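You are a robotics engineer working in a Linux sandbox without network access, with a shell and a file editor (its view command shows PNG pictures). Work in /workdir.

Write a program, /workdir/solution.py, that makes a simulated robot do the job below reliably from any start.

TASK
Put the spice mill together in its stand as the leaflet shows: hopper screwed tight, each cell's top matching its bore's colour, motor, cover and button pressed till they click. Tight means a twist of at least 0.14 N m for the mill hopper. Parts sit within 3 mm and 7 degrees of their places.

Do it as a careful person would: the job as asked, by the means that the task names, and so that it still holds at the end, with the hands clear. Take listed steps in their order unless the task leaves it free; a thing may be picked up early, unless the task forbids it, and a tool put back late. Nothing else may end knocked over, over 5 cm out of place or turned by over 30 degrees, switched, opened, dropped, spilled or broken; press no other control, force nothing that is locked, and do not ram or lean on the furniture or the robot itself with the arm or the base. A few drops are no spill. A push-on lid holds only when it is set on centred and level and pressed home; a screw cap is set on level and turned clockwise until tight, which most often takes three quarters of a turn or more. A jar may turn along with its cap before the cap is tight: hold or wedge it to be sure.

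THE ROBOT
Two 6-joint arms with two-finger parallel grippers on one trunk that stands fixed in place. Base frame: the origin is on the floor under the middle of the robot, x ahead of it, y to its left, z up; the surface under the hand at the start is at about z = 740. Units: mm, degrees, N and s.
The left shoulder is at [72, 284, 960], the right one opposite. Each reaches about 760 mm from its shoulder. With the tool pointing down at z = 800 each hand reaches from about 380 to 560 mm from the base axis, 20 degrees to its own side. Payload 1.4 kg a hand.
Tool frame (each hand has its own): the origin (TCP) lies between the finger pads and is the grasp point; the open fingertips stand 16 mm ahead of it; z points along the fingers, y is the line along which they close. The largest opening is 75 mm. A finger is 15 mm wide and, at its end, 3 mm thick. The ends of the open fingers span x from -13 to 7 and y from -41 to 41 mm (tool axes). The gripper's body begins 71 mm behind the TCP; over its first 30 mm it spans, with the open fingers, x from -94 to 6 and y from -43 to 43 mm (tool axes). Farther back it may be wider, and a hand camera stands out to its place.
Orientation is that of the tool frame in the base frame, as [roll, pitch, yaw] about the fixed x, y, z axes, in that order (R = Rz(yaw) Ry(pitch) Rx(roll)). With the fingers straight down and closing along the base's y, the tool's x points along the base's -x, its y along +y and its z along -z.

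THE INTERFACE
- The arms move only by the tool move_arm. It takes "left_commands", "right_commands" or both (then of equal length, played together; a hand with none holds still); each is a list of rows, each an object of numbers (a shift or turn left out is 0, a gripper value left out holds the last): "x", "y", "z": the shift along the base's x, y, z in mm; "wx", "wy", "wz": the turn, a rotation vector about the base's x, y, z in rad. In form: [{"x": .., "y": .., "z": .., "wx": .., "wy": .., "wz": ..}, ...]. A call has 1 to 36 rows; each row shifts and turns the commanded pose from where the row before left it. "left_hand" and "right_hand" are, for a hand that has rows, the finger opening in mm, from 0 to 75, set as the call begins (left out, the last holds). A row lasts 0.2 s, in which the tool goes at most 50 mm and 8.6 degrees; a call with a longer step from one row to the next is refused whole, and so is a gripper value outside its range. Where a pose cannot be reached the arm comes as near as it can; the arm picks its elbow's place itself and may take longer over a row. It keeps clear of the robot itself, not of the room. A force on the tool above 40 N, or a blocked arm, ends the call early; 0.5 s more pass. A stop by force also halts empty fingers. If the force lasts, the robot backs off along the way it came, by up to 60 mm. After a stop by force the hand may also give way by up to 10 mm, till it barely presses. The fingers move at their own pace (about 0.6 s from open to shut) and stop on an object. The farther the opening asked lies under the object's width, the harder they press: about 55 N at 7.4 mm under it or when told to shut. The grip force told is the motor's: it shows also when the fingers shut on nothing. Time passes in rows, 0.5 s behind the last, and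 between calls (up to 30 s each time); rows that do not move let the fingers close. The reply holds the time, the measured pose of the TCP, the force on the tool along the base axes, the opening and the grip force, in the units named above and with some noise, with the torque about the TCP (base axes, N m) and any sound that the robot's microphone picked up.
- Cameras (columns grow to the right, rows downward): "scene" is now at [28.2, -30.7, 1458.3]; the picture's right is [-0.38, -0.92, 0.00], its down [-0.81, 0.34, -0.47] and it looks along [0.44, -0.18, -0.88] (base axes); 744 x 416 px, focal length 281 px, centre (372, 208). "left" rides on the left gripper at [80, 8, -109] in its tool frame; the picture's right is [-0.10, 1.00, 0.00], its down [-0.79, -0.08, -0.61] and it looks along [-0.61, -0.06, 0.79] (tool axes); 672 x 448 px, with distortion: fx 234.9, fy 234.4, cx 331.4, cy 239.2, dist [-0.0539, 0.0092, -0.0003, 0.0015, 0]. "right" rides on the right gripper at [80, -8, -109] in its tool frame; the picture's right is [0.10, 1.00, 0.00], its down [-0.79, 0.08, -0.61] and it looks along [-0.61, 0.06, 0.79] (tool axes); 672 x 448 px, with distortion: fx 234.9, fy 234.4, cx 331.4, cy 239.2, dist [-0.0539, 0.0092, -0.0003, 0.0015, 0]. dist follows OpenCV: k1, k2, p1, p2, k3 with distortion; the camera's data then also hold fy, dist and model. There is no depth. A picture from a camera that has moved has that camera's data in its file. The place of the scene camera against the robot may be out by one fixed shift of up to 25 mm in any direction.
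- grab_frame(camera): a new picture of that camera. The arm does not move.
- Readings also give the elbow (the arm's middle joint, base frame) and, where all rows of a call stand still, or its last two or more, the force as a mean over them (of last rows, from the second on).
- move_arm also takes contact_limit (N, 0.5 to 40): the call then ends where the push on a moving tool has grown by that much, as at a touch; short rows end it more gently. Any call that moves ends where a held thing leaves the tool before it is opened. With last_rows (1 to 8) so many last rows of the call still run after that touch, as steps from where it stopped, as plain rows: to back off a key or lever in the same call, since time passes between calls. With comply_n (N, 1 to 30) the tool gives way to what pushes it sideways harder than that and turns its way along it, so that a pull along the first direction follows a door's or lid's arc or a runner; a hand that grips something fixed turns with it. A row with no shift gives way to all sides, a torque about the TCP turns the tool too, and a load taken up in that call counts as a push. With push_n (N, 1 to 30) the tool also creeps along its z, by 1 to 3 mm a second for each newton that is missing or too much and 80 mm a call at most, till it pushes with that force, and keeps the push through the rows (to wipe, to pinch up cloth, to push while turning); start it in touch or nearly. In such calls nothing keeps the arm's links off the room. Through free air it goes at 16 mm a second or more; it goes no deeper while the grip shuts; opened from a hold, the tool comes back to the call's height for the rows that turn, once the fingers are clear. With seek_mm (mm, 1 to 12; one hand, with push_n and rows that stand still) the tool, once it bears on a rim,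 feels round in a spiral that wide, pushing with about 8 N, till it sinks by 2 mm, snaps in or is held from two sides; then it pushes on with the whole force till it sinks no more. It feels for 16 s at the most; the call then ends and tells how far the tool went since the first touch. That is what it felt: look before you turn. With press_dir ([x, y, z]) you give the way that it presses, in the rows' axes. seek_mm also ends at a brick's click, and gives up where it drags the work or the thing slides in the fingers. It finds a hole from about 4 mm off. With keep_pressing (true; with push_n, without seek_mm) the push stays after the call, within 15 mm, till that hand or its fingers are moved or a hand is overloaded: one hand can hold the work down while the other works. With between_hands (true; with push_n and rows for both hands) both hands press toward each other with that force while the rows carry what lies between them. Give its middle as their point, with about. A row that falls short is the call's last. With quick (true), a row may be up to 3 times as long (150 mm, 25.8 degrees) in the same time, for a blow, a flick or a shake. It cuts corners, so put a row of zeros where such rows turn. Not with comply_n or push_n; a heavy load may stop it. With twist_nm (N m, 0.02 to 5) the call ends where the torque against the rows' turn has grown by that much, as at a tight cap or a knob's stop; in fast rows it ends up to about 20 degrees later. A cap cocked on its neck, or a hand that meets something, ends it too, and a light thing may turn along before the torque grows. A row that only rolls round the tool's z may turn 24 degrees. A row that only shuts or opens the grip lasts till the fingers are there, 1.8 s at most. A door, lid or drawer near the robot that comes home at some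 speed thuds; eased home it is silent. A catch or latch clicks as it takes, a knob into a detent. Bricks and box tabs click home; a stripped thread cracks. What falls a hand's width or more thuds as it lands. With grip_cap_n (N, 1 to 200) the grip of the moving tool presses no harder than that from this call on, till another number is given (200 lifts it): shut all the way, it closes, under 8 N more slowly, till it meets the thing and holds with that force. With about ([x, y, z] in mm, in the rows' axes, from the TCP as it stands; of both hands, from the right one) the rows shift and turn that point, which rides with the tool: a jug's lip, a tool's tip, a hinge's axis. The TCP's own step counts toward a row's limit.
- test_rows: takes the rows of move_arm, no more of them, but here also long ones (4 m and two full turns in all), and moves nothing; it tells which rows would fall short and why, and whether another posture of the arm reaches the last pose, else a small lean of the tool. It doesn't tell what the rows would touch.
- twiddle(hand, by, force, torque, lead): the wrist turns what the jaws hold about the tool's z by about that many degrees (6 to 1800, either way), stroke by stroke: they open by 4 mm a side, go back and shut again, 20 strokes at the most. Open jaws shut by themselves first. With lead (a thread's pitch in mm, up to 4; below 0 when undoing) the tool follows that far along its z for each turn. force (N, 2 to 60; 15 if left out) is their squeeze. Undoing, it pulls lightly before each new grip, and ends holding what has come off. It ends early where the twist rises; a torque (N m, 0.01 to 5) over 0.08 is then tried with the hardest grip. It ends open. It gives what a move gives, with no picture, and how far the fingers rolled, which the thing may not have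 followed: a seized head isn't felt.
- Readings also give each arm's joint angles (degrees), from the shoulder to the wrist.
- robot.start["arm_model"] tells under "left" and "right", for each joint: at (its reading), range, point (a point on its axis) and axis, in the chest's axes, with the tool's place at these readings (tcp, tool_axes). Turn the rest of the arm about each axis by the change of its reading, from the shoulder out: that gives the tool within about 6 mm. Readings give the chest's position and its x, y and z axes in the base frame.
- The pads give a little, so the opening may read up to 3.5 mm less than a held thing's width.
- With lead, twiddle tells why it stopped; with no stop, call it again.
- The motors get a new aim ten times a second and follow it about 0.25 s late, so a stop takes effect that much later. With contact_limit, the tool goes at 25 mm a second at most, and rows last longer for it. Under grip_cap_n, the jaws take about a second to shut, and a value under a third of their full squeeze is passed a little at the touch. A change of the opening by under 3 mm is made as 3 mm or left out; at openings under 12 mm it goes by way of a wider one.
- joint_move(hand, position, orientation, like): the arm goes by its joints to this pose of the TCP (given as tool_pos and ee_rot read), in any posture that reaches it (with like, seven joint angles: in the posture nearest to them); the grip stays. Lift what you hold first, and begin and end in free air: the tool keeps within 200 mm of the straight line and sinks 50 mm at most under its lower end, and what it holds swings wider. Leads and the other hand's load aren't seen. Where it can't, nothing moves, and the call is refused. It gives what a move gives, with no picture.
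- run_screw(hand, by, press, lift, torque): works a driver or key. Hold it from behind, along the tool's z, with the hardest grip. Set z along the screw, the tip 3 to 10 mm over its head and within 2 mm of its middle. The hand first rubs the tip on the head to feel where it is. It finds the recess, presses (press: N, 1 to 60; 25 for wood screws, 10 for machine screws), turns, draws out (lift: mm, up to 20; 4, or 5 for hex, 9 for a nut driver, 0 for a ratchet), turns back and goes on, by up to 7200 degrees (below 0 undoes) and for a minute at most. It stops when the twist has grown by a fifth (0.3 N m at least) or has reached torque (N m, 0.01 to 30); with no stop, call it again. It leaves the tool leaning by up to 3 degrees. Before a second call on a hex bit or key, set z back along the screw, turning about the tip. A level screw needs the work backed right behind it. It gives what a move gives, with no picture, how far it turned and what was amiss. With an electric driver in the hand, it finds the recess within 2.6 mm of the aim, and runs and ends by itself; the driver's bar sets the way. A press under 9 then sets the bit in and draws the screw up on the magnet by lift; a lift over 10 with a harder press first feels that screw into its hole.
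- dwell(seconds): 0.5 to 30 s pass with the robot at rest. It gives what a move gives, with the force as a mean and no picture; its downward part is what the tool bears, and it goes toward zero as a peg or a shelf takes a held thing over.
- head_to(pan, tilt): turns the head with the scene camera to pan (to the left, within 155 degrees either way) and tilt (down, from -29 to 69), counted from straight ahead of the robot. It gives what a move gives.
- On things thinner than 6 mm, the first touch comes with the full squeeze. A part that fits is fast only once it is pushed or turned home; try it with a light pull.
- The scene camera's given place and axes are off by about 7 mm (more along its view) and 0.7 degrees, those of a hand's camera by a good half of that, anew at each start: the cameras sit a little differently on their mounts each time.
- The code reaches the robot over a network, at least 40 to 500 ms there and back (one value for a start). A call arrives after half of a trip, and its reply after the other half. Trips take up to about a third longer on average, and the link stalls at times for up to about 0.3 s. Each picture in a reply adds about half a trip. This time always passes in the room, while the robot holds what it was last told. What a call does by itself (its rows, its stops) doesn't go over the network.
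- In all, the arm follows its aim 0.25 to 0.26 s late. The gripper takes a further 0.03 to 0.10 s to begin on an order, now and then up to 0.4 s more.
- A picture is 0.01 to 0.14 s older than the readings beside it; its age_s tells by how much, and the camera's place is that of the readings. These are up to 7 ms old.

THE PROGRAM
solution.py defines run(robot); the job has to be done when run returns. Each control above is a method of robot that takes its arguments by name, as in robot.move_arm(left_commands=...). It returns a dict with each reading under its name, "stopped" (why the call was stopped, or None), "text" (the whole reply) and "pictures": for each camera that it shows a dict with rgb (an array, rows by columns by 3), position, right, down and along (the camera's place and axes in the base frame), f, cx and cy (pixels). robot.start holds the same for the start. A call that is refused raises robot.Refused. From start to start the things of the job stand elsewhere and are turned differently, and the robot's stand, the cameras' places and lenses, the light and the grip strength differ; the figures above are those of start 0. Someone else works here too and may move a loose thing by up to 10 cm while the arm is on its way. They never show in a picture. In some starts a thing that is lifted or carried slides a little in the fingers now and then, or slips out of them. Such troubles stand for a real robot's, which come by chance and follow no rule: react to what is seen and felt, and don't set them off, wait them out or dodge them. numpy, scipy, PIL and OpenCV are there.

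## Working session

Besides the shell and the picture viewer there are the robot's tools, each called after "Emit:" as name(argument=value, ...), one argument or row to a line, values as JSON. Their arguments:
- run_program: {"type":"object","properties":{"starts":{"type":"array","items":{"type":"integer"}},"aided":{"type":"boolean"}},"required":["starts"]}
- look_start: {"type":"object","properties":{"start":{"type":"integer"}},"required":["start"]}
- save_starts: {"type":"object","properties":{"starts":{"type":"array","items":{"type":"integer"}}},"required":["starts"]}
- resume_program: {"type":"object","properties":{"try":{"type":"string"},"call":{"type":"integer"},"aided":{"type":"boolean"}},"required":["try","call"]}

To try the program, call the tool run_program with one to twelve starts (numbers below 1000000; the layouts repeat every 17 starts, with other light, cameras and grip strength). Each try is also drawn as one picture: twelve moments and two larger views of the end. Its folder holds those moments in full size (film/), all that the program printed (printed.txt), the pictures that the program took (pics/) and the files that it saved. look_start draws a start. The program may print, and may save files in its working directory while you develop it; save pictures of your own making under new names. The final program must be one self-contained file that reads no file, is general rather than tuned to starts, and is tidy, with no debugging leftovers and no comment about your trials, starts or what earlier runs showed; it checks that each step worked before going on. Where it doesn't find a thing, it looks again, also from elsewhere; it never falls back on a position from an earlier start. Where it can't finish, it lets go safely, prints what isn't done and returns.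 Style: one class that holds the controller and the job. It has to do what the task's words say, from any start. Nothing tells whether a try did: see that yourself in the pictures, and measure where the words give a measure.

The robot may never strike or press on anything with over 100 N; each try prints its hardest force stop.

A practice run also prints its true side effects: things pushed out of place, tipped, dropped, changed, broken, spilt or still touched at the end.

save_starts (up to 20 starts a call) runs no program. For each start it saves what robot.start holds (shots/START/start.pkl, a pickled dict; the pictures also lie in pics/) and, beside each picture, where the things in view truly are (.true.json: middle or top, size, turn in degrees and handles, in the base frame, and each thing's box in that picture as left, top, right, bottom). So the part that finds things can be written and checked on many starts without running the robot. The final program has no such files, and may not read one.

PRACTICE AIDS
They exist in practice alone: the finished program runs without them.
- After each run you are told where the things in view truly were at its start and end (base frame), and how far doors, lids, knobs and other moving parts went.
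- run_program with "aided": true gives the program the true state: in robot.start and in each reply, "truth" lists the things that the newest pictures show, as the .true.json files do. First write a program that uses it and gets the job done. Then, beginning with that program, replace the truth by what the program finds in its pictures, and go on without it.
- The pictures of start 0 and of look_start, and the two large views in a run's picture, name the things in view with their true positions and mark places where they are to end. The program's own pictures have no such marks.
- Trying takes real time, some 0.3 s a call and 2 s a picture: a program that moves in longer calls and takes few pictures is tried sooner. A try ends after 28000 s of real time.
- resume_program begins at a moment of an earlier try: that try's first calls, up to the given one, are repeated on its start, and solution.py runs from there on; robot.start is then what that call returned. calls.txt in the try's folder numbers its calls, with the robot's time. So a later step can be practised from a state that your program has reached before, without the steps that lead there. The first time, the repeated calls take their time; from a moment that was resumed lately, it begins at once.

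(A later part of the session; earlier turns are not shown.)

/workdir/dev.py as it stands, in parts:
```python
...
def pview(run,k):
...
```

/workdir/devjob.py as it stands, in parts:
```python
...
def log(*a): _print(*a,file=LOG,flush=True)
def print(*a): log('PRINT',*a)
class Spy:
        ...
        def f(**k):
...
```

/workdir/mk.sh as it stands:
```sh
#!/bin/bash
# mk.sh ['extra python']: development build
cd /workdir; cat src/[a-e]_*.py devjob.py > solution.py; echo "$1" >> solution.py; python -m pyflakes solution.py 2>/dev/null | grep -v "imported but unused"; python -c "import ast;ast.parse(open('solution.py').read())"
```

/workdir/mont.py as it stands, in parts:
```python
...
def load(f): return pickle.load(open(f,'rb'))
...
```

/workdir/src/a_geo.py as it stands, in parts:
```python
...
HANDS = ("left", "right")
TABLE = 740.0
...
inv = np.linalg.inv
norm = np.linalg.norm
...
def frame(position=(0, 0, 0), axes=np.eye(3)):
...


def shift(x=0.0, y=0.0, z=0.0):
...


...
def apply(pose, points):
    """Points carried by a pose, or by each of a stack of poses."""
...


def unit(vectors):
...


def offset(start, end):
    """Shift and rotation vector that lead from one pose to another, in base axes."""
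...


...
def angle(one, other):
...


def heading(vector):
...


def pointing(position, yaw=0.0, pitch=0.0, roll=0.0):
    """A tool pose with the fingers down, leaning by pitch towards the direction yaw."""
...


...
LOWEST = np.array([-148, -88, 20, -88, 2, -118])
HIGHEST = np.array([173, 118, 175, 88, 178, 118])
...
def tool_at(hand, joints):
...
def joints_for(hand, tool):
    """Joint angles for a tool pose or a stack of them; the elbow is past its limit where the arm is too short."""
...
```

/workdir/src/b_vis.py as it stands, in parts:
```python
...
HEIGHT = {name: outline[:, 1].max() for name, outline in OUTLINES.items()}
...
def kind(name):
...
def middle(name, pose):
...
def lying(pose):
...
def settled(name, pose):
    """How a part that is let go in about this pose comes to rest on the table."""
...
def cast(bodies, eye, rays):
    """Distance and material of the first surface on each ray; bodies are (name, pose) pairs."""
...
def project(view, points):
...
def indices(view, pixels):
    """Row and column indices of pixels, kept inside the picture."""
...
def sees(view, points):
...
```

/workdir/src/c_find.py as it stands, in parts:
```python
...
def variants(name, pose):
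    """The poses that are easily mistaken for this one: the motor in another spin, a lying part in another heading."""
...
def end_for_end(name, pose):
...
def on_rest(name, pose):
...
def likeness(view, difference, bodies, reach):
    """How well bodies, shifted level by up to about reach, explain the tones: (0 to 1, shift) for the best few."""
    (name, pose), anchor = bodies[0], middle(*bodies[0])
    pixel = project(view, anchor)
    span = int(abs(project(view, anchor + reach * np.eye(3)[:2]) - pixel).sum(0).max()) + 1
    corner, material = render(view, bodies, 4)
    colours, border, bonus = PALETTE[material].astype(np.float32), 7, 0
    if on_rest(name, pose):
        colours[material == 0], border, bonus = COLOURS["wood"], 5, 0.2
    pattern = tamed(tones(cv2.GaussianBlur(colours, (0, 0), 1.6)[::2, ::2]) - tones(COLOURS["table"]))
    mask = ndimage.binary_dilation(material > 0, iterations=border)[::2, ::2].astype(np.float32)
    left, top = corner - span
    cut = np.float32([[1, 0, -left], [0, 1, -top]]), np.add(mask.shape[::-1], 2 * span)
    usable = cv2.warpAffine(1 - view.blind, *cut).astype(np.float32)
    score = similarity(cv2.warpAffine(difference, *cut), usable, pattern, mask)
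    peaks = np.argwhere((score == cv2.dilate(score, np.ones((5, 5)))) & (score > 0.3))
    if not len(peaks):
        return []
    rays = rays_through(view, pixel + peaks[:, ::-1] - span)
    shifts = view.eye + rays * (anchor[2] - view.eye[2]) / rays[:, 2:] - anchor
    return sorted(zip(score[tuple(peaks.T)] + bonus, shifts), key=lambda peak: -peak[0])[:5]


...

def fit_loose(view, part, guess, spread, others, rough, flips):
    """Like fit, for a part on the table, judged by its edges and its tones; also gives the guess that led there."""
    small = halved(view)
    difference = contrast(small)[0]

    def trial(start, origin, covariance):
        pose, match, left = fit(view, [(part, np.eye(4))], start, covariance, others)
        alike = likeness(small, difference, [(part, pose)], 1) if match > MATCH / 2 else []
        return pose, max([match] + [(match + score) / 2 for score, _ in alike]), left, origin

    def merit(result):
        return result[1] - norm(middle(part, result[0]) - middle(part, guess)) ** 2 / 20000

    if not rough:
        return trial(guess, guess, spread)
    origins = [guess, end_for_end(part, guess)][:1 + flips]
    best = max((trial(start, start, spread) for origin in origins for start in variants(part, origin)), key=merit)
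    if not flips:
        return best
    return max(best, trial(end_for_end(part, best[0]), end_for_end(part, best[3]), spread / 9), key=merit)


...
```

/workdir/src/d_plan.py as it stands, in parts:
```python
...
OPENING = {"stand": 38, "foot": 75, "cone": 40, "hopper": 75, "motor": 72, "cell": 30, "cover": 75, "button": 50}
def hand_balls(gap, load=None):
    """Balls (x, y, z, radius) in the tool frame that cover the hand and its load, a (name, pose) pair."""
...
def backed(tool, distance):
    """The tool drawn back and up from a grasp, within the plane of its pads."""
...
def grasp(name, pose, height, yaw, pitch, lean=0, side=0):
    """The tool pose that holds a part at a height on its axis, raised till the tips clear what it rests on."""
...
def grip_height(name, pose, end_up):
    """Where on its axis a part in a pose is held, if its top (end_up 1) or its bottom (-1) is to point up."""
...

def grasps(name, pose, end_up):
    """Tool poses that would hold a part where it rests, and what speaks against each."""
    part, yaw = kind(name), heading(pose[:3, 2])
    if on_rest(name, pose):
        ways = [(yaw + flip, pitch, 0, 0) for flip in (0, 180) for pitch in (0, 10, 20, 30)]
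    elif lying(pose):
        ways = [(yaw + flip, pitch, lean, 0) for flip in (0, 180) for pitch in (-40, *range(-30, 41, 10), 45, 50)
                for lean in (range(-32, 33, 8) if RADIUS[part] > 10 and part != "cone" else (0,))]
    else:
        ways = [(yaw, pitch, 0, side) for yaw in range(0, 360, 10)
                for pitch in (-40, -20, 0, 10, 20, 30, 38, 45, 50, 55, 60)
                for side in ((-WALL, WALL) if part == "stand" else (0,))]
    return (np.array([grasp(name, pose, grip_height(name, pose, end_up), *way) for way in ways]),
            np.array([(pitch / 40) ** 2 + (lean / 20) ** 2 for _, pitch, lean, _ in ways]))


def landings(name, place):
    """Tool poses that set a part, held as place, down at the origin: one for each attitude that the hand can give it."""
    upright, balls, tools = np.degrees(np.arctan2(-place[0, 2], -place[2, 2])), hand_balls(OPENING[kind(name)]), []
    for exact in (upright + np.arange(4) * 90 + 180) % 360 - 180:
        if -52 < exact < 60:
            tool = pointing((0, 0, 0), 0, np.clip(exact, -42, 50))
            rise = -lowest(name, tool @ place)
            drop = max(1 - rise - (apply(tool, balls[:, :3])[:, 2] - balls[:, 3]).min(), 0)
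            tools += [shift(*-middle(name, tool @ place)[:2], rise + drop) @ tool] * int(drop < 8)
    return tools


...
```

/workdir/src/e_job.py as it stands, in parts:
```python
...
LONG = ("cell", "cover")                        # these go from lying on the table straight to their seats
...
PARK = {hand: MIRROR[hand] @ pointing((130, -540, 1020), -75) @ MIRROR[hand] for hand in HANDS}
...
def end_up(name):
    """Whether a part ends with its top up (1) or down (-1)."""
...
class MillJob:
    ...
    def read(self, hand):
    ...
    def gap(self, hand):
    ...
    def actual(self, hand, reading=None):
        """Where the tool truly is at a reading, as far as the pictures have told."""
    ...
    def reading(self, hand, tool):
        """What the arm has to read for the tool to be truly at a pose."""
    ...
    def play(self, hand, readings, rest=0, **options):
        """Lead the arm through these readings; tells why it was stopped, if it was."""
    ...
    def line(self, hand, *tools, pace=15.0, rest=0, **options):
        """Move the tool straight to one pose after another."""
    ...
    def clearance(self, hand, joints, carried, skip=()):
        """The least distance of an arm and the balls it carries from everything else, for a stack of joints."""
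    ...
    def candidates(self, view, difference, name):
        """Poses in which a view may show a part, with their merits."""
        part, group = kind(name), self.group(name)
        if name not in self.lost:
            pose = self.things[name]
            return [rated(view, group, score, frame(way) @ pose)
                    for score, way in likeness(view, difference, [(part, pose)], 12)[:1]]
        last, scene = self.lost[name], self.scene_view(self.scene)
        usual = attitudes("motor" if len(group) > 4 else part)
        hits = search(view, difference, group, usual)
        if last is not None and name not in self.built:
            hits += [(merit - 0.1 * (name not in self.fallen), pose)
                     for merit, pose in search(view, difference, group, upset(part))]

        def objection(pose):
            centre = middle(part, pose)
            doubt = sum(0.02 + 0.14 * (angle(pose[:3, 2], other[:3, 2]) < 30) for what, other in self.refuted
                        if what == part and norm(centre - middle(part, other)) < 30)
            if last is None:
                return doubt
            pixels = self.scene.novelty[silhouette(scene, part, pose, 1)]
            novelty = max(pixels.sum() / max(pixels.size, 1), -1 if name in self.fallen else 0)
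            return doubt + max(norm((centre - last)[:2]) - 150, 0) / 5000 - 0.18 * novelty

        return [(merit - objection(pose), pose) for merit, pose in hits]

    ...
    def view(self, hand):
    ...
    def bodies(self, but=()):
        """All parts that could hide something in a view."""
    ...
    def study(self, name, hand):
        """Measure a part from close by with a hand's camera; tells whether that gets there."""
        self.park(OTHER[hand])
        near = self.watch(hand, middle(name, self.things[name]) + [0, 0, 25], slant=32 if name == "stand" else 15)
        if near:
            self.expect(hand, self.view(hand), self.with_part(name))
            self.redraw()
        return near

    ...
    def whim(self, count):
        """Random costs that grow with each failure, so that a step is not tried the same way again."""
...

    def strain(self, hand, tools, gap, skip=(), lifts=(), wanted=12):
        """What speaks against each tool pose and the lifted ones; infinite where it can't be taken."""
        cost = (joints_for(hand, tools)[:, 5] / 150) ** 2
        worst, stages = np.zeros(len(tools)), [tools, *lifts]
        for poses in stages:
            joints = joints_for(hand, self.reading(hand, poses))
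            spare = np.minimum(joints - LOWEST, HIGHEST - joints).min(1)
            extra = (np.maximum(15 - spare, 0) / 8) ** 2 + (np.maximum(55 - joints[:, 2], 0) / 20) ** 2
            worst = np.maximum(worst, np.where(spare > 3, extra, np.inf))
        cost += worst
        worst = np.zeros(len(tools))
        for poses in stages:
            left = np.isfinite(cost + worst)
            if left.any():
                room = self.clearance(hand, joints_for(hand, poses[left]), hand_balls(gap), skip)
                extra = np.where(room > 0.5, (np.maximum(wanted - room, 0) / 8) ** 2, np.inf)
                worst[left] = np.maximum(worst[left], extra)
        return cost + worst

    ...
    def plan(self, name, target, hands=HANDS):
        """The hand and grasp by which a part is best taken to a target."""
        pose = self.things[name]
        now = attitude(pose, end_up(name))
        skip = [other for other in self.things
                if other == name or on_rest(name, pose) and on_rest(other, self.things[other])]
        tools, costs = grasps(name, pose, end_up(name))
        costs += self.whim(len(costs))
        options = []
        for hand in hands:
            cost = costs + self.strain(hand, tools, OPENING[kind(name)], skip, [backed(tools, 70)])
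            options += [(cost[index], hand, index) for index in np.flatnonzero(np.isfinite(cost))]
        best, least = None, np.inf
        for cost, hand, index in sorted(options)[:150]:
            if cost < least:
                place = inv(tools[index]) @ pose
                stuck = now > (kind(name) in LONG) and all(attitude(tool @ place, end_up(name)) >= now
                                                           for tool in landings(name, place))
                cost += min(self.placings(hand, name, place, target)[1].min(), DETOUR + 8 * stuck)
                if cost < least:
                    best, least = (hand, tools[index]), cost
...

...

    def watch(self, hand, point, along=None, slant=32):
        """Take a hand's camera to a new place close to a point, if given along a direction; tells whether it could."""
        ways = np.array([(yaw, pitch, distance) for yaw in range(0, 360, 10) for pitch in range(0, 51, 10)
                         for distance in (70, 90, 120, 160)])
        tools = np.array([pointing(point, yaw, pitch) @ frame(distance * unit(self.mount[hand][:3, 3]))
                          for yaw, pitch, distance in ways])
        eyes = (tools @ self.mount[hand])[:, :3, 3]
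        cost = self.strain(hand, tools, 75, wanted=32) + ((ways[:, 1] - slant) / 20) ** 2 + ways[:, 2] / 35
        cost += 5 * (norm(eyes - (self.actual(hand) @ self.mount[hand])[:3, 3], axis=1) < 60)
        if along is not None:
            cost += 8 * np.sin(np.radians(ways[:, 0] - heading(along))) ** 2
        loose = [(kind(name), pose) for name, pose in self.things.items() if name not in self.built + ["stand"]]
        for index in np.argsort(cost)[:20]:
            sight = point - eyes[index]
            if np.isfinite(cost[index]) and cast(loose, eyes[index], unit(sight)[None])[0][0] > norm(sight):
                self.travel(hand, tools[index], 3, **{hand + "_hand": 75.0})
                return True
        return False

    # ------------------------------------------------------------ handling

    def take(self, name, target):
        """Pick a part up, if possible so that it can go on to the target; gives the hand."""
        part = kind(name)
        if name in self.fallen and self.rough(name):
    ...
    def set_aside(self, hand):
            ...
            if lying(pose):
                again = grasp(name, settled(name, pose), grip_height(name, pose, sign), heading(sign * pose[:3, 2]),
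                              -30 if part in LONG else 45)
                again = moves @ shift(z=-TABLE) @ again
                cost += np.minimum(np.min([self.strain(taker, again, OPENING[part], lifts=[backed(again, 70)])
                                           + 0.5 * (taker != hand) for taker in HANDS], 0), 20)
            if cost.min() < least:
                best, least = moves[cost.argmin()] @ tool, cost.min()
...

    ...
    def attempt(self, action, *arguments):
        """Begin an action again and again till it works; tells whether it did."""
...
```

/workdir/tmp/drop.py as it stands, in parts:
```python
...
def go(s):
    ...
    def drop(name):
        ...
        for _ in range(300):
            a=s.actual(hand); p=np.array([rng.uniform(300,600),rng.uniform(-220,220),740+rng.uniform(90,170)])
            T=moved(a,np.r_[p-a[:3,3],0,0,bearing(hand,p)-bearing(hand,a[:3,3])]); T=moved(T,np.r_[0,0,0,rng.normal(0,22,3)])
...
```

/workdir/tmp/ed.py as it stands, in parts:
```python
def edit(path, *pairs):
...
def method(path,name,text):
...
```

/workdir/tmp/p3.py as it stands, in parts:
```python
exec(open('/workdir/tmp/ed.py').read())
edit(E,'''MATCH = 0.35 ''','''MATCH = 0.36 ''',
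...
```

```bash
cd /workdir; rm -rf old/src_v5; cp -r src old/src_v5; cat > tmp/x1.py <<'EOF'
exec(open('/workdir/tmp/ed.py').read())
edit(C,'''    (name, pose), anchor = bodies[0], middle(*bodies[0])
    pixel = project(view, anchor)
''','''    (name, pose), anchor = bodies[0], middle(*bodies[0])
    if (anchor - view.eye) @ view.pose[:3, 2] < 60 + HEIGHT[name] or angle(anchor - view.eye, view.pose[:3, 2]) > 65:
        return []
    pixel = project(view, anchor)
''','''def fit_loose(''','''def socket_turned(view, pose):
    """Whether the button's socket, a dark spot on one of its faces, is seen to be where this pose does not have it."""
    sight = unit(apply(inv(pose), view.eye) - [0, 0, HEIGHT["button"] / 2])
    top, bearings = sight[2] > 0, np.arange(24) * np.pi / 12
    spots = [apply(pose, np.c_[radius * np.cos(bearings), radius * np.sin(bearings), np.full(24, top * 13.6)])
             for radius in (2, 8.5)]
    if abs(sight[2]) < 0.42 or not sees(view, spots[0]).all():
        return False
    inner, outer = (np.median(view.sharp[indices(view, project(view, ring))].mean(1)) for ring in spots)
    return (inner < 0.72 * outer) == top


def fit_loose(''',
'''    if not rough:
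        return trial(guess, guess, spread)
    origins = [guess, end_for_end(part, guess)][:1 + flips]
    best = max((trial(start, start, spread) for origin in origins for start in variants(part, origin)), key=merit)
    if not flips:
        return best
    return max(best, trial(end_for_end(part, best[0]), end_for_end(part, best[3]), spread / 9), key=merit)
''','''    twofold = rough and flips and part != "button"
    origins = [guess, end_for_end(part, guess)][:1 + twofold]
    starts = [start for origin in origins for start in variants(part, origin)] if rough else [guess]
    best = pose, match, left, origin = max((trial(start, start, spread) for start in starts), key=merit)
    if twofold:
        return max(best, trial(end_for_end(part, pose), end_for_end(part, origin), spread / 9), key=merit)
    if flips and part == "button" and socket_turned(view, pose):
        return end_for_end(part, pose), match, left, end_for_end(part, origin)
    return best
''')
edit(D,'''def grasps(name, pose, end_up):
    """Tool poses that would hold a part where it rests, and what speaks against each."""
''','''def grasps(name, pose, end_up, slide):
    """Tool poses that would hold a part, slide mm off the usual spot on its axis, and what speaks against each."""
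''','grasp(name, pose, grip_height(name, pose, end_up), *way)','grasp(name, pose, grip_height(name, pose, end_up) + slide, *way)',
'if -52 < exact < 60:','if -56 < exact < 60:')
edit(E,'''        tools, costs = grasps(name, pose, end_up(name))
''','''        slide = self.random.uniform(-6, 6) * min(self.failures, 3) if on_rest(name, pose) else 0
        tools, costs = grasps(name, pose, end_up(name), slide)
''',
'''self.strain(hand, tools, OPENING[kind(name)], skip, [backed(tools, 70)])
''','''self.strain(hand, tools, OPENING[kind(name)], skip, [backed(tools, 70)], leeway=leeway)
''','''        options = []
        for hand in hands:
''','''        options, leeway = [], 3 * min(self.failures, 3)
        for hand in hands:
''',
'''    def strain(self, hand, tools, gap, skip=(), lifts=(), wanted=12):
        """What speaks against each tool pose and the lifted ones; infinite where it can't be taken."""
''','''    def strain(self, hand, tools, gap, skip=(), lifts=(), wanted=12, leeway=0):
        """What speaks against each tool pose and the lifted ones, with open fingers; infinite if it can't be taken."""
''','''        for poses in stages:
            left = np.isfinite(cost + worst)
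''','''        for poses, opening, least in [(tools, gap, 0.5 - leeway)] + [(poses, 75, 0.5) for poses in lifts]:
            left = np.isfinite(cost + worst)
''','hand_balls(gap), skip)\n                extra = np.where(room > 0.5,','hand_balls(opening), skip)\n                extra = np.where(room > least,',
'''        worst, stages = np.zeros(len(tools)), [tools, *lifts]
        for poses in stages:
''','''        worst = np.zeros(len(tools))
        for poses in (tools, *lifts):
''',
'''                again = grasp(name, settled(name, pose), grip_height(name, pose, sign), heading(sign * pose[:3, 2]),
                              -30 if part in LONG else 45)
                again = moves @ shift(z=-TABLE) @ again
                cost += np.minimum(np.min([self.strain(taker, again, OPENING[part], lifts=[backed(again, 70)])
                                           + 0.5 * (taker != hand) for taker in HANDS], 0), 20)
''','''                again = grasp(name, settled(name, pose), grip_height(name, pose, sign), heading(sign * pose[:3, 2]),
                              -30 if part in (*LONG, "motor") else -40)
                again = moves @ shift(z=-TABLE) @ again
                cost += np.minimum(np.min([self.strain(taker, again, OPENING[part], lifts=[backed(again, 70)])
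                                           + 0.5 * (taker != hand) for taker in HANDS], 0), 20)
''',
'''        near = self.watch(hand, middle(name, self.things[name]) + [0, 0, 25], slant=32 if name == "stand" else 15)
''','''        pose = self.things[name]
        if name == "button" and lying(pose):
            near = self.watch(hand, middle(name, pose), pose[:3, 2], slant=-20)
        else:
            near = self.watch(hand, middle(name, pose), slant=32 if name == "stand" else 15)
''')
method(E,'travel','''    def route(self, hand, tool):
        """Joint angles, in small steps, that lead the arm through free air to a pose; None if no way is found."""
        ends = joints_for(hand, np.array([self.actual(hand), tool]))
        carried = hand_balls(self.gap(hand), self.load[hand])
        tight = self.clearance(hand, ends, carried) - 2

        def fill(corners, degrees):
            return np.vstack([np.linspace(one, other, int(abs(other - one).max() / degrees) + 2)[1:]
                              for one, other in zip(corners, corners[1:])])

        def margin(corners):
            path = fill(corners, 2.5)
            away = abs(path[:, None] - ends).max(2)
            return (self.clearance(hand, path, carried) - np.minimum((tight + 0.7 * away).min(1), 30)).min()

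        routes = [ends]
        for _ in range(400):
            shares = np.sort(self.random.uniform(-0.1, 1.1, self.random.integers(1, 3)))[:, None]
            raised = self.random.normal([0, -1, 0.4, 0.3, 0, 0], [0.4, 0.6, 0.8, 0.8, 0.5, 0.5], (len(shares), 6))
            via = ends[0] + shares * (ends[1] - ends[0]) + raised * self.random.uniform(5, 40)
            routes.append([ends[0], *np.clip(via, LOWEST + 15, HIGHEST - 15), ends[1]])
        routes.sort(key=lambda corners: norm(np.diff(corners, axis=0), axis=1).sum())
        return next((fill(corners, 0.5) for corners in routes if tight[1] >= -2 and margin(corners) >= 0), None)

    def follow(self, hand, path, rest=0, **options):
        """Move the arm along a route."""
        poses, readings, last = self.reading(hand, tool_at(hand, path)), [self.read(hand)], path[0]
        for joints, pose in zip(path[:-1], poses):
            step = offset(readings[-1], pose)
            if norm(step[:3]) > 32 or norm(step[3:]) > 6.5 or abs(joints - last).max() > 5.5:
                readings.append(pose)
                last = joints
        stopped = self.play(hand, readings[1:] + [poses[-1]], rest, **options)
        if stopped or norm(offset(self.read(hand), poses[-1])[:3]) > 40:
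            raise RuntimeError(f"the {hand} arm did not get where it was sent")

    def travel(self, hand, tool, rest=0, **options):
        """Take the arm through free air to a pose; where there is no way, raise it a little for the next attempt."""
        path = self.route(hand, tool)
        if path is None:
            if self.actual(hand)[2, 3] < PARK[hand][2, 3] - 30:
                self.line(hand, shift(z=40) @ self.actual(hand), pace=6, contact_limit=10)
            raise RuntimeError(f"no free way for the {hand} arm")
        self.follow(hand, path, rest, **options)
''')
method(E,'watch','''    def watch(self, hand, point, along=None, slant=32):
        """Take a hand's camera to a new place close to a point, if given along a direction; tells whether it could."""
        ways = np.array([(yaw, pitch, distance) for yaw in range(0, 360, 10) for pitch in range(-10, 51, 10)
                         for distance in (70, 90, 120, 160)])
        tools = np.array([pointing(point, yaw, pitch) @ frame(distance * unit(self.mount[hand][:3, 3]))
                          for yaw, pitch, distance in ways])
        eyes = (tools @ self.mount[hand])[:, :3, 3]
        cost = self.strain(hand, tools, 75, wanted=32) + ((ways[:, 1] - slant) / 20) ** 2 + ways[:, 2] / 35
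        cost += 5 * (norm(eyes - (self.actual(hand) @ self.mount[hand])[:3, 3], axis=1) < 60)
        cost += self.whim(len(cost)) * (self.failures > 0)
        if along is not None:
            cost += 8 * np.sin(np.radians(ways[:, 0] - heading(along))) ** 2
        around = [(kind(name), pose) for name, pose in self.things.items()
                  if norm((middle(name, pose) - point)[:2]) > 30]
        cost += 10 * (cast(around, point, unit(eyes - point))[0] < norm(eyes - point, axis=1))
        for _ in range(4):
            index = cost.argmin()
            path = self.route(hand, tools[index]) if np.isfinite(cost[index]) else None
            if path is not None:
                self.follow(hand, path, 3, **{hand + "_hand": 75.0})
                return True
            cost[norm(eyes - eyes[index], axis=1) < 50] = np.inf
        return False
''')
EOF
python tmp/x1.py; grep -n "watch(" src/e_job.py; python - <<'E'
exec(open('/workdir/dev.py').read())
import inspect
for r,k in [('042_start12',9),('042_start12',10),('042_start12',14),('042_start15',10),('042_start15',15),('042_start15',32),('042_start15',22),('042_start13',13),('042_start13',14),('042_start13',18),('042_start2',13),('042_start2',14),('042_start2',17),('042_start2',23),('042_start2',24)]:
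    v,d=pview(r,k); F=max([f for f in d['fits'] if f['group'][0][0]=='button'],key=lambda f:f['match']); pose=F['pose']; view=v; v.pose=F['cam']; v.eye=v.pose[:3,3]
    t=[t for t in d['truth'] if t['name']=='mill button'][0]
    sight = unit(apply(inv(pose), view.eye) - [0, 0, HEIGHT["button"] / 2])
    top, bearings = sight[2] > 0, np.arange(24) * np.pi / 12
    spots = [apply(pose, np.c_[radius * np.cos(bearings), radius * np.sin(bearings), np.full(24, top * 13.6)]) for radius in (2, 8.5)]
    print(r,k,t['tilt'],'%.2f'%sight[2],[round(float(np.median(view.sharp[indices(view, project(view, ring))].mean(1))),1) for ring in spots])
E
```

```text
469:            near = self.watch(hand, middle(name, pose), pose[:3, 2], slant=-20)
471:            near = self.watch(hand, middle(name, pose), slant=32 if name == "stand" else 15)
611:    def watch(self, hand, point, along=None, slant=32):
769:                if self.watch(OTHER[hand], lower_end(name, self.seat(name, MOUTH[part])), self.actual(hand)[:3, 1]):
821:                    self.watch(hand, middle(name, self.things[name]) + [0, 0, 20], slant=5)
823:                    self.watch(hand, middle(name, self.things[name]))
042_start12 9 0 0.78 [46.3, 47.6]
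042_start12 10 0 0.72 [45.9, 45.9]
042_start12 14 90 0.06 [43.8, 55.5]
042_start15 10 0 0.69 [46.3, 47.2]
042_start15 15 180 -0.77 [95.7, 74.7]
042_start15 32 180 0.81 [15.4, 23.8]
042_start15 22 180 0.63 [61.0, 66.3]
042_start13 13 0 -0.72 [74.6, 75.3]
042_start13 14 0 -0.98 [44.8, 43.4]
042_start13 18 0 -0.99 [48.7, 48.3]
042_start2 13 90 0.41 [26.0, 25.1]
042_start2 14 90 0.42 [21.6, 22.0]
042_start2 17 90 -0.11 [47.1, 60.7]
042_start2 23 90 0.45 [45.8, 46.3]
042_start2 24 90 -0.11 [43.5, 52.8]
```

```bash
cd /workdir; sed -i 's/rng.uniform(300,600),rng.uniform(-220,220),740+rng.uniform(90,170)/rng.uniform(300,540),rng.uniform(-200,200),740+rng.uniform(70,150)/' tmp/drop.py
cat >> devjob.py <<'E'
_st=socket_turned
def socket_turned(view,pose):
    r=_st(view,pose); sight=unit(apply(inv(pose),view.eye)-[0,0,7]); b=np.arange(24)*np.pi/12
    log('   SOCKET %.2f'%sight[2],[round(float(np.median(view.sharp[indices(view,project(view,apply(pose,np.c_[q*np.cos(b),q*np.sin(b),np.full(24,(sight[2]>0)*13.6)])))].mean(1))),1) for q in (2,8.5)],r); return r
E
./mk.sh "TRIES=4; PARTS=['button','foot','cone','button','motor','cell0','button','hopper','cover']
$(cat tmp/drop.py)"
```

```text
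(no output)
```

Emit:
run_program(
  starts=[2,12,13,15,1,6],
  aided=true,
)

```text
start 2: the program ran to its end; ended at 1253 s after 484 calls; force stops 0; side effects: none; picture: runs/043_start2/film.png
truly, at the start (base frame, mm): mill stand middle [632.0, 31.0, 751.0], turned -50.0 degrees; mill foot middle [489.0, 76.0, 762.0], turned 12.0 degrees; grinding cone middle [398.0, 95.0, 773.0], turned -33.0 degrees; battery cell middle [454.0, -63.0, 755.0], turned -86.0 degrees; battery cell middle [456.0, -97.0, 755.0], turned -86.0 degrees; battery cell middle [459.0, -131.0, 755.0], turned -86.0 degrees; battery cell middle [461.0, -165.0, 755.0], turned -86.0 degrees; mill hopper middle [481.0, 167.0, 760.0], turned 43.0 degrees; motor unit middle [596.0, -182.0, 769.0], turned -134.0 degrees; mill cover middle [599.0, 160.0, 765.0], turned 168.0 degrees; mill button middle [283.0, 137.0, 747.0], turned -101.0 degrees; cell rest middle [457.0, -114.0, 747.0], turned -86.0 degrees; whipping paddle middle [480.0, -335.0, 769.0], turned -75.0 degrees; drive spindle middle [450.0, -433.0, 777.0], turned -90.0 degrees; paddle knob middle [450.0, -500.0, 748.0], turned 180.0 degrees; processor lid middle [650.0, -315.0, 765.0], turned 180.0 degrees
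truly, at the end (base frame, mm): mill stand middle [323.0, -44.0, 751.0], turned -61.0 degrees; mill foot middle [303.0, 176.0, 766.0], turned 136.0 degrees; grinding cone middle [430.0, 53.0, 773.0], turned -99.0 degrees; battery cell middle [455.0, -63.0, 755.0], turned -86.0 degrees; battery cell middle [258.0, 76.0, 747.0], turned 169.0 degrees; battery cell middle [459.0, -131.0, 755.0], turned -86.0 degrees; battery cell middle [461.0, -165.0, 755.0], turned -86.0 degrees; mill hopper middle [458.0, 188.0, 760.0], turned 37.0 degrees; motor unit middle [383.0, -243.0, 769.0], turned -157.0 degrees; mill cover middle [533.0, -8.0, 781.0], turned 136.0 degrees; mill button middle [284.0, -165.0, 747.0], turned -154.0 degrees; food pusher middle [450.0, -569.0, 767.0], turned -90.0 degrees; drive spindle middle [450.0, -433.0, 777.0], turned -90.0 degrees; paddle knob middle [450.0, -500.0, 748.0], turned 180.0 degrees
built 1

start 12: the program ran to its end; ended at 1526 s after 542 calls; force stops 2, the hardest at 48 N; side effects: ml hopper on the floor; ml button on the floor; picture: runs/043_start12/film.png
truly, at the start (base frame, mm): mill stand middle [641.0, 20.0, 751.0], turned 3.0 degrees; mill foot middle [529.0, -4.0, 762.0], turned 18.0 degrees; grinding cone middle [481.0, 154.0, 773.0], turned 94.0 degrees; battery cell middle [470.0, -108.0, 755.0], turned -77.0 degrees; battery cell middle [477.0, -141.0, 755.0], turned -77.0 degrees; battery cell middle [485.0, -175.0, 755.0], turned -77.0 degrees; battery cell middle [492.0, -208.0, 755.0], turned -77.0 degrees; mill hopper middle [556.0, 212.0, 760.0], turned -50.0 degrees; motor unit middle [629.0, -143.0, 769.0], turned -161.0 degrees; mill cover middle [372.0, -58.0,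 765.0], turned 10.0 degrees; mill button middle [392.0, 150.0, 747.0], turned -117.0 degrees; cell rest middle [481.0, -158.0, 747.0], turned -77.0 degrees; whipping paddle middle [480.0, -385.0, 769.0], turned -75.0 degrees; drive spindle middle [450.0, -483.0, 777.0], turned -90.0 degrees
truly, at the end (base frame, mm): mill stand middle [283.0, 60.0, 751.0], turned -16.0 degrees; mill foot middle [484.0, 46.0, 762.0], turned 107.0 degrees; grinding cone middle [395.0, 164.0, 751.0], turned -31.0 degrees; battery cell middle [470.0, -110.0, 755.0], turned -77.0 degrees; battery cell middle [478.0, -143.0, 755.0], turned -77.0 degrees; battery cell middle [263.0, -52.0, 747.0], turned 12.0 degrees; battery cell middle [493.0, -210.0, 755.0], turned -77.0 degrees; motor unit middle [288.0, -144.0, 764.0], turned 83.0 degrees; mill cover middle [400.0, -14.0, 781.0], turned -123.0 degrees; drive spindle middle [450.0, -483.0, 777.0], turned -90.0 degrees; food pusher middle [450.0, -619.0, 767.0], turned -90.0 degrees; paddle knob middle [450.0, -550.0, 748.0], turned 180.0 degrees
built 1

start 13: the program ran to its end; ended at 1098 s after 480 calls; force stops 0; side effects: none; picture: runs/043_start13/film.png
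truly, at the start (base frame, mm): mill stand middle [568.0, 47.0, 751.0], turned -78.0 degrees; mill foot middle [582.0, 258.0, 762.0], turned 116.0 degrees; grinding cone middle [473.0, 157.0, 773.0], turned -72.0 degrees; battery cell middle [462.0, -70.0, 755.0], turned -95.0 degrees; battery cell middle [460.0, -104.0, 755.0], turned -95.0 degrees; battery cell middle [457.0, -138.0, 755.0], turned -95.0 degrees; battery cell middle [454.0, -172.0, 755.0], turned -95.0 degrees; mill hopper middle [379.0, 196.0, 760.0], turned 131.0 degrees; motor unit middle [691.0, 32.0, 769.0], turned 151.0 degrees; mill cover middle [611.0, -127.0, 765.0], turned 15.0 degrees; mill button middle [343.0, 47.0, 747.0], turned -1.0 degrees; cell rest middle [458.0, -121.0, 747.0], turned -95.0 degrees; whipping paddle middle [480.0, -385.0, 769.0], turned -75.0 degrees; drive spindle middle [450.0, -483.0, 777.0], turned -90.0 degrees
truly, at the end (base frame, mm): mill stand middle [340.0, -57.0, 751.0], turned -150.0 degrees; mill foot middle [281.0, 199.0, 766.0], turned -20.0 degrees; grinding cone middle [275.0, -189.0, 751.0], turned -163.0 degrees; battery cell middle [462.0, -70.0, 755.0], turned -95.0 degrees; battery cell middle [352.0, -283.0, 747.0], turned 155.0 degrees; battery cell middle [457.0, -138.0, 755.0], turned -95.0 degrees; battery cell middle [454.0, -171.0, 755.0], turned -95.0 degrees; mill hopper middle [436.0, 182.0, 760.0], turned 71.0 degrees; motor unit middle [420.0, 63.0, 769.0], turned 142.0 degrees; mill cover middle [357.0, -174.0, 781.0], turned -180.0 degrees; mill button middle [319.0, 80.0, 747.0], turned 163.0 degrees; drive spindle middle [450.0, -483.0, 777.0], turned -90.0 degrees; food pusher middle [450.0, -619.0, 767.0], turned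 -90.0 degrees; paddle knob middle [450.0, -550.0, 748.0], turned 180.0 degrees
built 1

start 15: the program ran to its end; ended at 2218 s after 659 calls; force stops 0; side effects: none; picture: runs/043_start15/film.png
truly, at the start (base frame, mm): mill stand middle [599.0, 17.0, 751.0], turned 24.0 degrees; mill foot middle [358.0, 119.0, 762.0], turned -8.0 degrees; grinding cone middle [404.0, -98.0, 773.0], turned 178.0 degrees; battery cell middle [481.0, 38.0, 755.0], turned -91.0 degrees; battery cell middle [480.0, 4.0, 755.0], turned -91.0 degrees; battery cell middle [480.0, -30.0, 755.0], turned -91.0 degrees; battery cell middle [479.0, -64.0, 755.0], turned -91.0 degrees; mill hopper middle [613.0, 186.0, 760.0], turned 139.0 degrees; motor unit middle [484.0, -195.0, 769.0], turned 114.0 degrees; mill cover middle [633.0, -220.0, 765.0], turned -24.0 degrees; mill button middle [427.0, -277.0, 747.0], turned -108.0 degrees; cell rest middle [480.0, -13.0, 747.0], turned -91.0 degrees; whipping paddle middle [480.0, -385.0, 769.0], turned -75.0 degrees; drive spindle middle [450.0, -483.0, 777.0], turned -90.0 degrees; processor lid middle [650.0, -365.0, 765.0], turned 180.0 degrees; paddle knob middle [450.0, -550.0, 748.0], turned 180.0 degrees
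truly, at the end (base frame, mm): mill stand middle [319.0, -24.0, 751.0], turned -13.0 degrees; mill foot middle [274.0, 153.0, 766.0], turned 117.0 degrees; grinding cone middle [361.0, 90.0, 773.0], turned -5.0 degrees; battery cell middle [422.0, 207.0, 747.0], turned 155.0 degrees; battery cell middle [480.0, 1.0, 755.0], turned -90.0 degrees; battery cell middle [481.0, -33.0, 755.0], turned -90.0 degrees; battery cell middle [480.0, -66.0, 755.0], turned -90.0 degrees; mill hopper middle [337.0, -266.0, 766.0], turned 164.0 degrees; motor unit middle [283.0, -147.0, 769.0], turned 42.0 degrees; mill cover middle [534.0, -367.0, 766.0], turned -84.0 degrees; drive spindle middle [450.0, -483.0, 777.0], turned -90.0 degrees; food pusher middle [450.0, -619.0, 767.0], turned -90.0 degrees; paddle knob middle [450.0, -550.0, 748.0], turned 180.0 degrees
built 1

start 1: the program ran to its end; ended at 1338 s after 468 calls; force stops 1, the hardest at 46 N; side effects: none; picture: runs/043_start1/film.png
truly, at the start (base frame, mm): mill stand middle [522.0, 139.0, 751.0], turned -87.0 degrees; mill foot middle [633.0, 14.0, 762.0], turned -2.0 degrees; grinding cone middle [502.0, 270.0, 773.0], turned 55.0 degrees; battery cell middle [473.0, -12.0, 755.0], turned -96.0 degrees; battery cell middle [470.0, -45.0, 755.0], turned -96.0 degrees; battery cell middle [467.0, -79.0, 755.0], turned -96.0 degrees; battery cell middle [463.0, -113.0, 755.0], turned -96.0 degrees; mill hopper middle [370.0, -64.0, 760.0], turned 130.0 degrees; motor unit middle [559.0, -66.0, 769.0], turned 151.0 degrees; mill cover middle [630.0, 190.0, 765.0], turned -82.0 degrees; mill button middle [400.0, 147.0, 747.0], turned 8.0 degrees; drive spindle middle [450.0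, -433.0, 777.0], turned -90.0 degrees; paddle knob middle [450.0, -500.0, 748.0], turned 180.0 degrees; food pusher middle [450.0, -569.0, 767.0], turned -90.0 degrees; whipping paddle middle [480.0, -335.0, 769.0], turned -75.0 degrees; processor base middle [575.0, -521.0, 807.0], turned -90.0 degrees
truly, at the end (base frame, mm): mill stand middle [324.0, 63.0, 751.0], turned -100.0 degrees; mill foot middle [309.0, 137.0, 771.0], turned -137.0 degrees; grinding cone middle [465.0, 81.0, 773.0], turned 40.0 degrees; battery cell middle [474.0, -10.0, 755.0], turned -95.0 degrees; battery cell middle [521.0, -221.0, 747.0], turned -160.0 degrees; battery cell middle [468.0, -78.0, 755.0], turned -95.0 degrees; battery cell middle [465.0, -112.0, 755.0], turned -95.0 degrees; mill hopper middle [404.0, -59.0, 760.0], turned 154.0 degrees; motor unit middle [364.0, -178.0, 769.0], turned 167.0 degrees; mill cover middle [401.0, 244.0, 781.0], turned 179.0 degrees; mill button middle [280.0, -58.0, 752.0], turned -48.0 degrees; food pusher middle [450.0, -569.0, 767.0], turned -90.0 degrees; paddle knob middle [450.0, -500.0, 748.0], turned 180.0 degrees; drive spindle middle [458.0, -435.0, 777.0], turned -90.0 degrees
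built 1

start 6: the program ran to its end; ended at 1194 s after 447 calls; force stops 0; side effects: none; picture: runs/043_start6/film.png
truly, at the start (base frame, mm): mill stand middle [332.0, 222.0, 751.0], turned -40.0 degrees; mill foot middle [642.0, 315.0, 762.0], turned 17.0 degrees; grinding cone middle [630.0, 104.0, 773.0], turned -98.0 degrees; battery cell middle [410.0, 84.0, 755.0], turned -117.0 degrees; battery cell middle [394.0, 54.0, 755.0], turned -117.0 degrees; battery cell middle [379.0, 24.0, 755.0], turned -117.0 degrees; battery cell middle [364.0, -7.0, 755.0], turned -117.0 degrees; mill hopper middle [610.0, 167.0, 760.0], turned 13.0 degrees; motor unit middle [540.0, -78.0, 769.0], turned 133.0 degrees; mill cover middle [561.0, 11.0, 765.0], turned 58.0 degrees; mill button middle [509.0, -184.0, 747.0], turned 9.0 degrees; cell rest middle [387.0, 39.0, 747.0], turned -117.0 degrees; whipping paddle middle [480.0, -285.0, 769.0], turned -75.0 degrees; drive spindle middle [450.0, -383.0, 777.0], turned -90.0 degrees; paddle knob middle [450.0, -450.0, 748.0], turned 180.0 degrees; processor lid middle [650.0, -265.0, 765.0], turned 180.0 degrees
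truly, at the end (base frame, mm): 
built 1
```

```bash
cd /workdir; python ds.py 043; grep -h -A1 SOCKET runs/043*/log.txt | grep -v '^--' | paste - - | sed -E 's/ +/ /g' | awk '{t=""; for(i=1;i<=NF;i++) if ($i ~ /^t[0-9]+$/) t=$i; m=""; for(i=1;i<=NF;i++) if ($i=="m") m=$(i+1); print $2,$3,$4,$5,t,m}' | awk '($1>0.4||$1<-0.4)' | sort -k5,5 | tr '\n' ';'
```

```text
== 043_start1
 | button#46 (351,146,747 t0)++ ok | foot#85 (304,136,771 t32)d !refute#90d !refuted*2dddddd !refute FAILED | cone#131 (434,33,751 t99)+++ ok | button#187 (?)+d++ ok | motor#248 (323,-44,769 t0)++ ok | cell#285 (388,-27,747 t90) !noclose#298 !noclose*2+ !noway#339 FAILED | button#361 (352,-44,752 t90)++ BAD 82dd !refute#391d !refuteddddddd !refutedddd !refute FAILED !nograsp#431 | cover#444 (522,160,766 t90)++ ok END real 1584 cpu 465
== 043_start12
 | button#44 (360,119,747 t0)++ ok !noway#80 | foot#81 (519,-55,762 t0)++ ok | cone#121 (432,179,751 t99)+++ ok | button#176 (578,30,747 t180)+ !noclose#210++ BAD 84 !slip#228 | motor#242 (288,-33,764 t94)++ ok | cell#278 (333,-234,747 t90) !noclose#291 !noclose++ okddddddddddd !nowhere#357dddddddddd !nowhereddddddd !refute#403dddddddddd !nowhere FAILED | hopper#447 (379,89,765 t90)+++ ok | cover#501 (331,150,761 t180)d+++ ok END real 1679 cpu 387
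== 043_start13
 | button#44 (274,211,747 t180) !noclose#57+++ ok | foot#111 (382,71,766 t90)++ ok | cone#148 (300,-145,751 t99)++ ok | button#188 (440,21,747 t0)++ ok | motor#226 (565,111,769 t0)++ ok | cell#263 (353,-197,747 t90)+++ ok | button#318 (410,143,747 t0)++ ok | hopper#354 (554,32,766 t90)+++ ok | cover#406 (582,189,766 t90)+++++ ok END real 1190 cpu 191
== 043_start15
 | button#45 (?) !quite#55+d++ ok | foot#112 (504,119,766 t90)d !noclose#125 !noclose*2++ ok | cone#184 (404,-48,751 t99)+++ ok | button#245 (148,-401,752 t90)ddddddddddd !nowhere#276dddddddddddd !nowheredddddddddddd !nowhereddddddddddd !nowhere FAILED | motor#381 (463,210,764 t94)+++ ok | cell#438 (349,139,747 t90)++ ok | hopper#476 (463,-164,766 t90)+++ ok !noway#532 | cover#533 (534,-367,766 t90)ddddddddddd !nowhere#563dddddddddddd !nowhereddddddddddd*2d !nowhere FAILED END real 2422 cpu 753
== 043_start2
 | button#47 (705,52,747 t0)++ ok | foot#86 (?)+++ ok | cone#140 (348,201,773 t0)++ ok | button#180 (522,3,747 t180)+d++ ok | motor#239 (348,-199,769 t0)++ ok | cell#275 (390,36,747 t90) !nograsp#282 !nograsp+++ ok | button#338 (?)+d !quite#366++ ok | hopper#402 (374,53,760 t0)++ ok | cover#440 (393,87,765 t90) !nograsp#447+++ ok END real 1297 cpu 199
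== 043_start6
 | button#42 (310,186,752 t90)+++ ok | foot#98 (469,92,765 t90)+++ BAD 179 | cone#155 (?)++ BAD None | button#194 (?) !nograsp#201 !nograsp*3 FAILED | motor#229 (?)++ BAD None | cell#266 (?)+++ BAD None | hopper#318 (?)ddd !refute#329ddd !refuteddd !refutedd++ BAD None | cover#390 (?) !nograsp#397 !noclose#407+++ BAD None END real 1389 cpu 330
0.50 [105.6, 104.6] False  0.38;0.72 [8.7, 28.7] True  0.82;-0.55 [23.7, 30.8] True  0.84;-0.54 [26.8, 43.0] False  0.86;-0.55 [26.9, 40.2] False  0.86;-0.57 [11.6, 37.8] False  0.86;-0.58 [21.1, 51.1] False  0.87;-0.71 [9.3, 81.0] False  0.87;-0.48 [35.8, 50.9] False  0.88;-0.52 [22.5, 66.3] False  0.90;0.73 [5.1, 67.6] True  0.91;-0.53 [13.9, 59.5] False  0.92;-0.60 [9.7, 68.1] False  0.92;0.75 [44.2, 44.8] False  0.92;0.70 [44.0, 43.1] False  0.93;0.76 [203.4, 198.9] False  0.96;-0.81 [78.4, 75.9] True t0 0.91;-0.99 [40.0, 41.0] True t0 0.86;-0.99 [49.4, 48.7] True t0 0.90;0.42 [47.9, 51.9] False t0 0.83;0.54 [79.1, 79.1] False t0 0.90;0.57 [45.4, 44.9] False t0 0.86;0.63 [145.2, 136.8] False t0 0.92;0.65 [67.9, 67.2] False t0 0.89;0.66 [119.1, 115.1] False t0 0.81;0.67 [46.4, 47.9] False t0 0.87;0.68 [68.6, 68.3] False t0 0.93;0.69 [36.0, 34.4] False t0 0.86;0.69 [71.7, 70.2] False t0 0.92;0.70 [104.8, 94.3] False t0 0.87;0.70 [37.5, 38.6] False t0 0.88;0.70 [51.2, 52.5] False t0 0.91;0.70 [77.5, 75.0] False t0 0.90;0.70 [82.4, 79.9] False t0 0.83;0.71 [128.3, 121.8] False t0 0.83;0.71 [27.8, 28.1] False t0 0.83;0.71 [42.9, 44.5] False t0 0.86;0.71 [43.0, 47.4] False t0 0.86;0.71 [60.9, 57.1] False t0 0.89;0.72 [31.7, 33.9] False t0 0.85;0.72 [43.7, 45.5] False t0 0.87;0.72 [55.6, 52.0] False t0 0.89;0.72 [56.4, 57.2] False t0 0.89;0.73 [39.1, 37.8] False t0 0.88;0.73 [39.6, 40.9] False t0 0.86;0.73 [61.1, 57.5] False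 t0 0.88;0.73 [77.0, 72.4] False t0 0.84;0.73 [78.2, 72.6] False t0 0.84;0.74 [36.4, 38.1] False t0 0.89;0.75 [104.1, 101.9] False t0 0.84;0.75 [109.0, 104.1] False t0 0.88;0.75 [66.4, 64.4] False t0 0.89;0.75 [67.1, 63.2] False t0 0.87;0.76 [106.5, 105.7] False t0 0.91;0.76 [47.7, 48.5] False t0 0.85;0.76 [80.3, 75.6] False t0 0.85;0.77 [44.4, 47.7] False t0 0.86;0.77 [62.2, 59.6] False t0 0.86;0.78 [42.0, 43.6] False t0 0.89;0.78 [50.4, 49.4] False t0 0.89;0.78 [55.3, 53.5] False t0 0.89;0.79 [40.9, 42.5] False t0 0.85;0.81 [71.0, 67.1] False t0 0.90;0.99 [55.5, 54.7] False t0 0.91;1.00 [38.3, 38.9] False t0 0.94;-0.49 [4.4, 48.4] False t180 0.91;-0.57 [4.7, 49.1] False t180 0.91;-0.68 [2.9, 138.9] False t180 0.90;-0.97 [5.2, 47.3] False t180 0.83;-0.98 [5.8, 48.1] False t180 0.87;-0.99 [4.2, 34.6] False t180 0.88;-0.99 [8.7, 52.5] False t180 0.83;0.69 [2.8, 110.9] True t180 0.94;0.69 [3.5, 53.7] True t180 0.90;0.71 [20.2, 20.2] False t180 0.80;0.81 [14.5, 15.5] False t180 0.59;0.89 [16.0, 15.7] False t180 0.51;0.42 [24.6, 25.5] False t90 0.91;0.69 [47.7, 48.4] False t90 0.48;0.70 [83.3, 46.6] False t90 0.49;0.71 [31.0, 29.3] False t90 0.41;0.72 [76.9, 42.0] False t90 0.46;0.73 [72.6, 33.1] False t90 0.63;0.74 [46.2, 45.8] False t90 0.40;0.79 [45.1, 54.5] False t90 0.39;0.79 [89.2, 33.3] False t90 0.63;0.86 [18.7, 18.4] False t90 0.93;0.90 [18.8, 18.5] False t90 0.93;
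```

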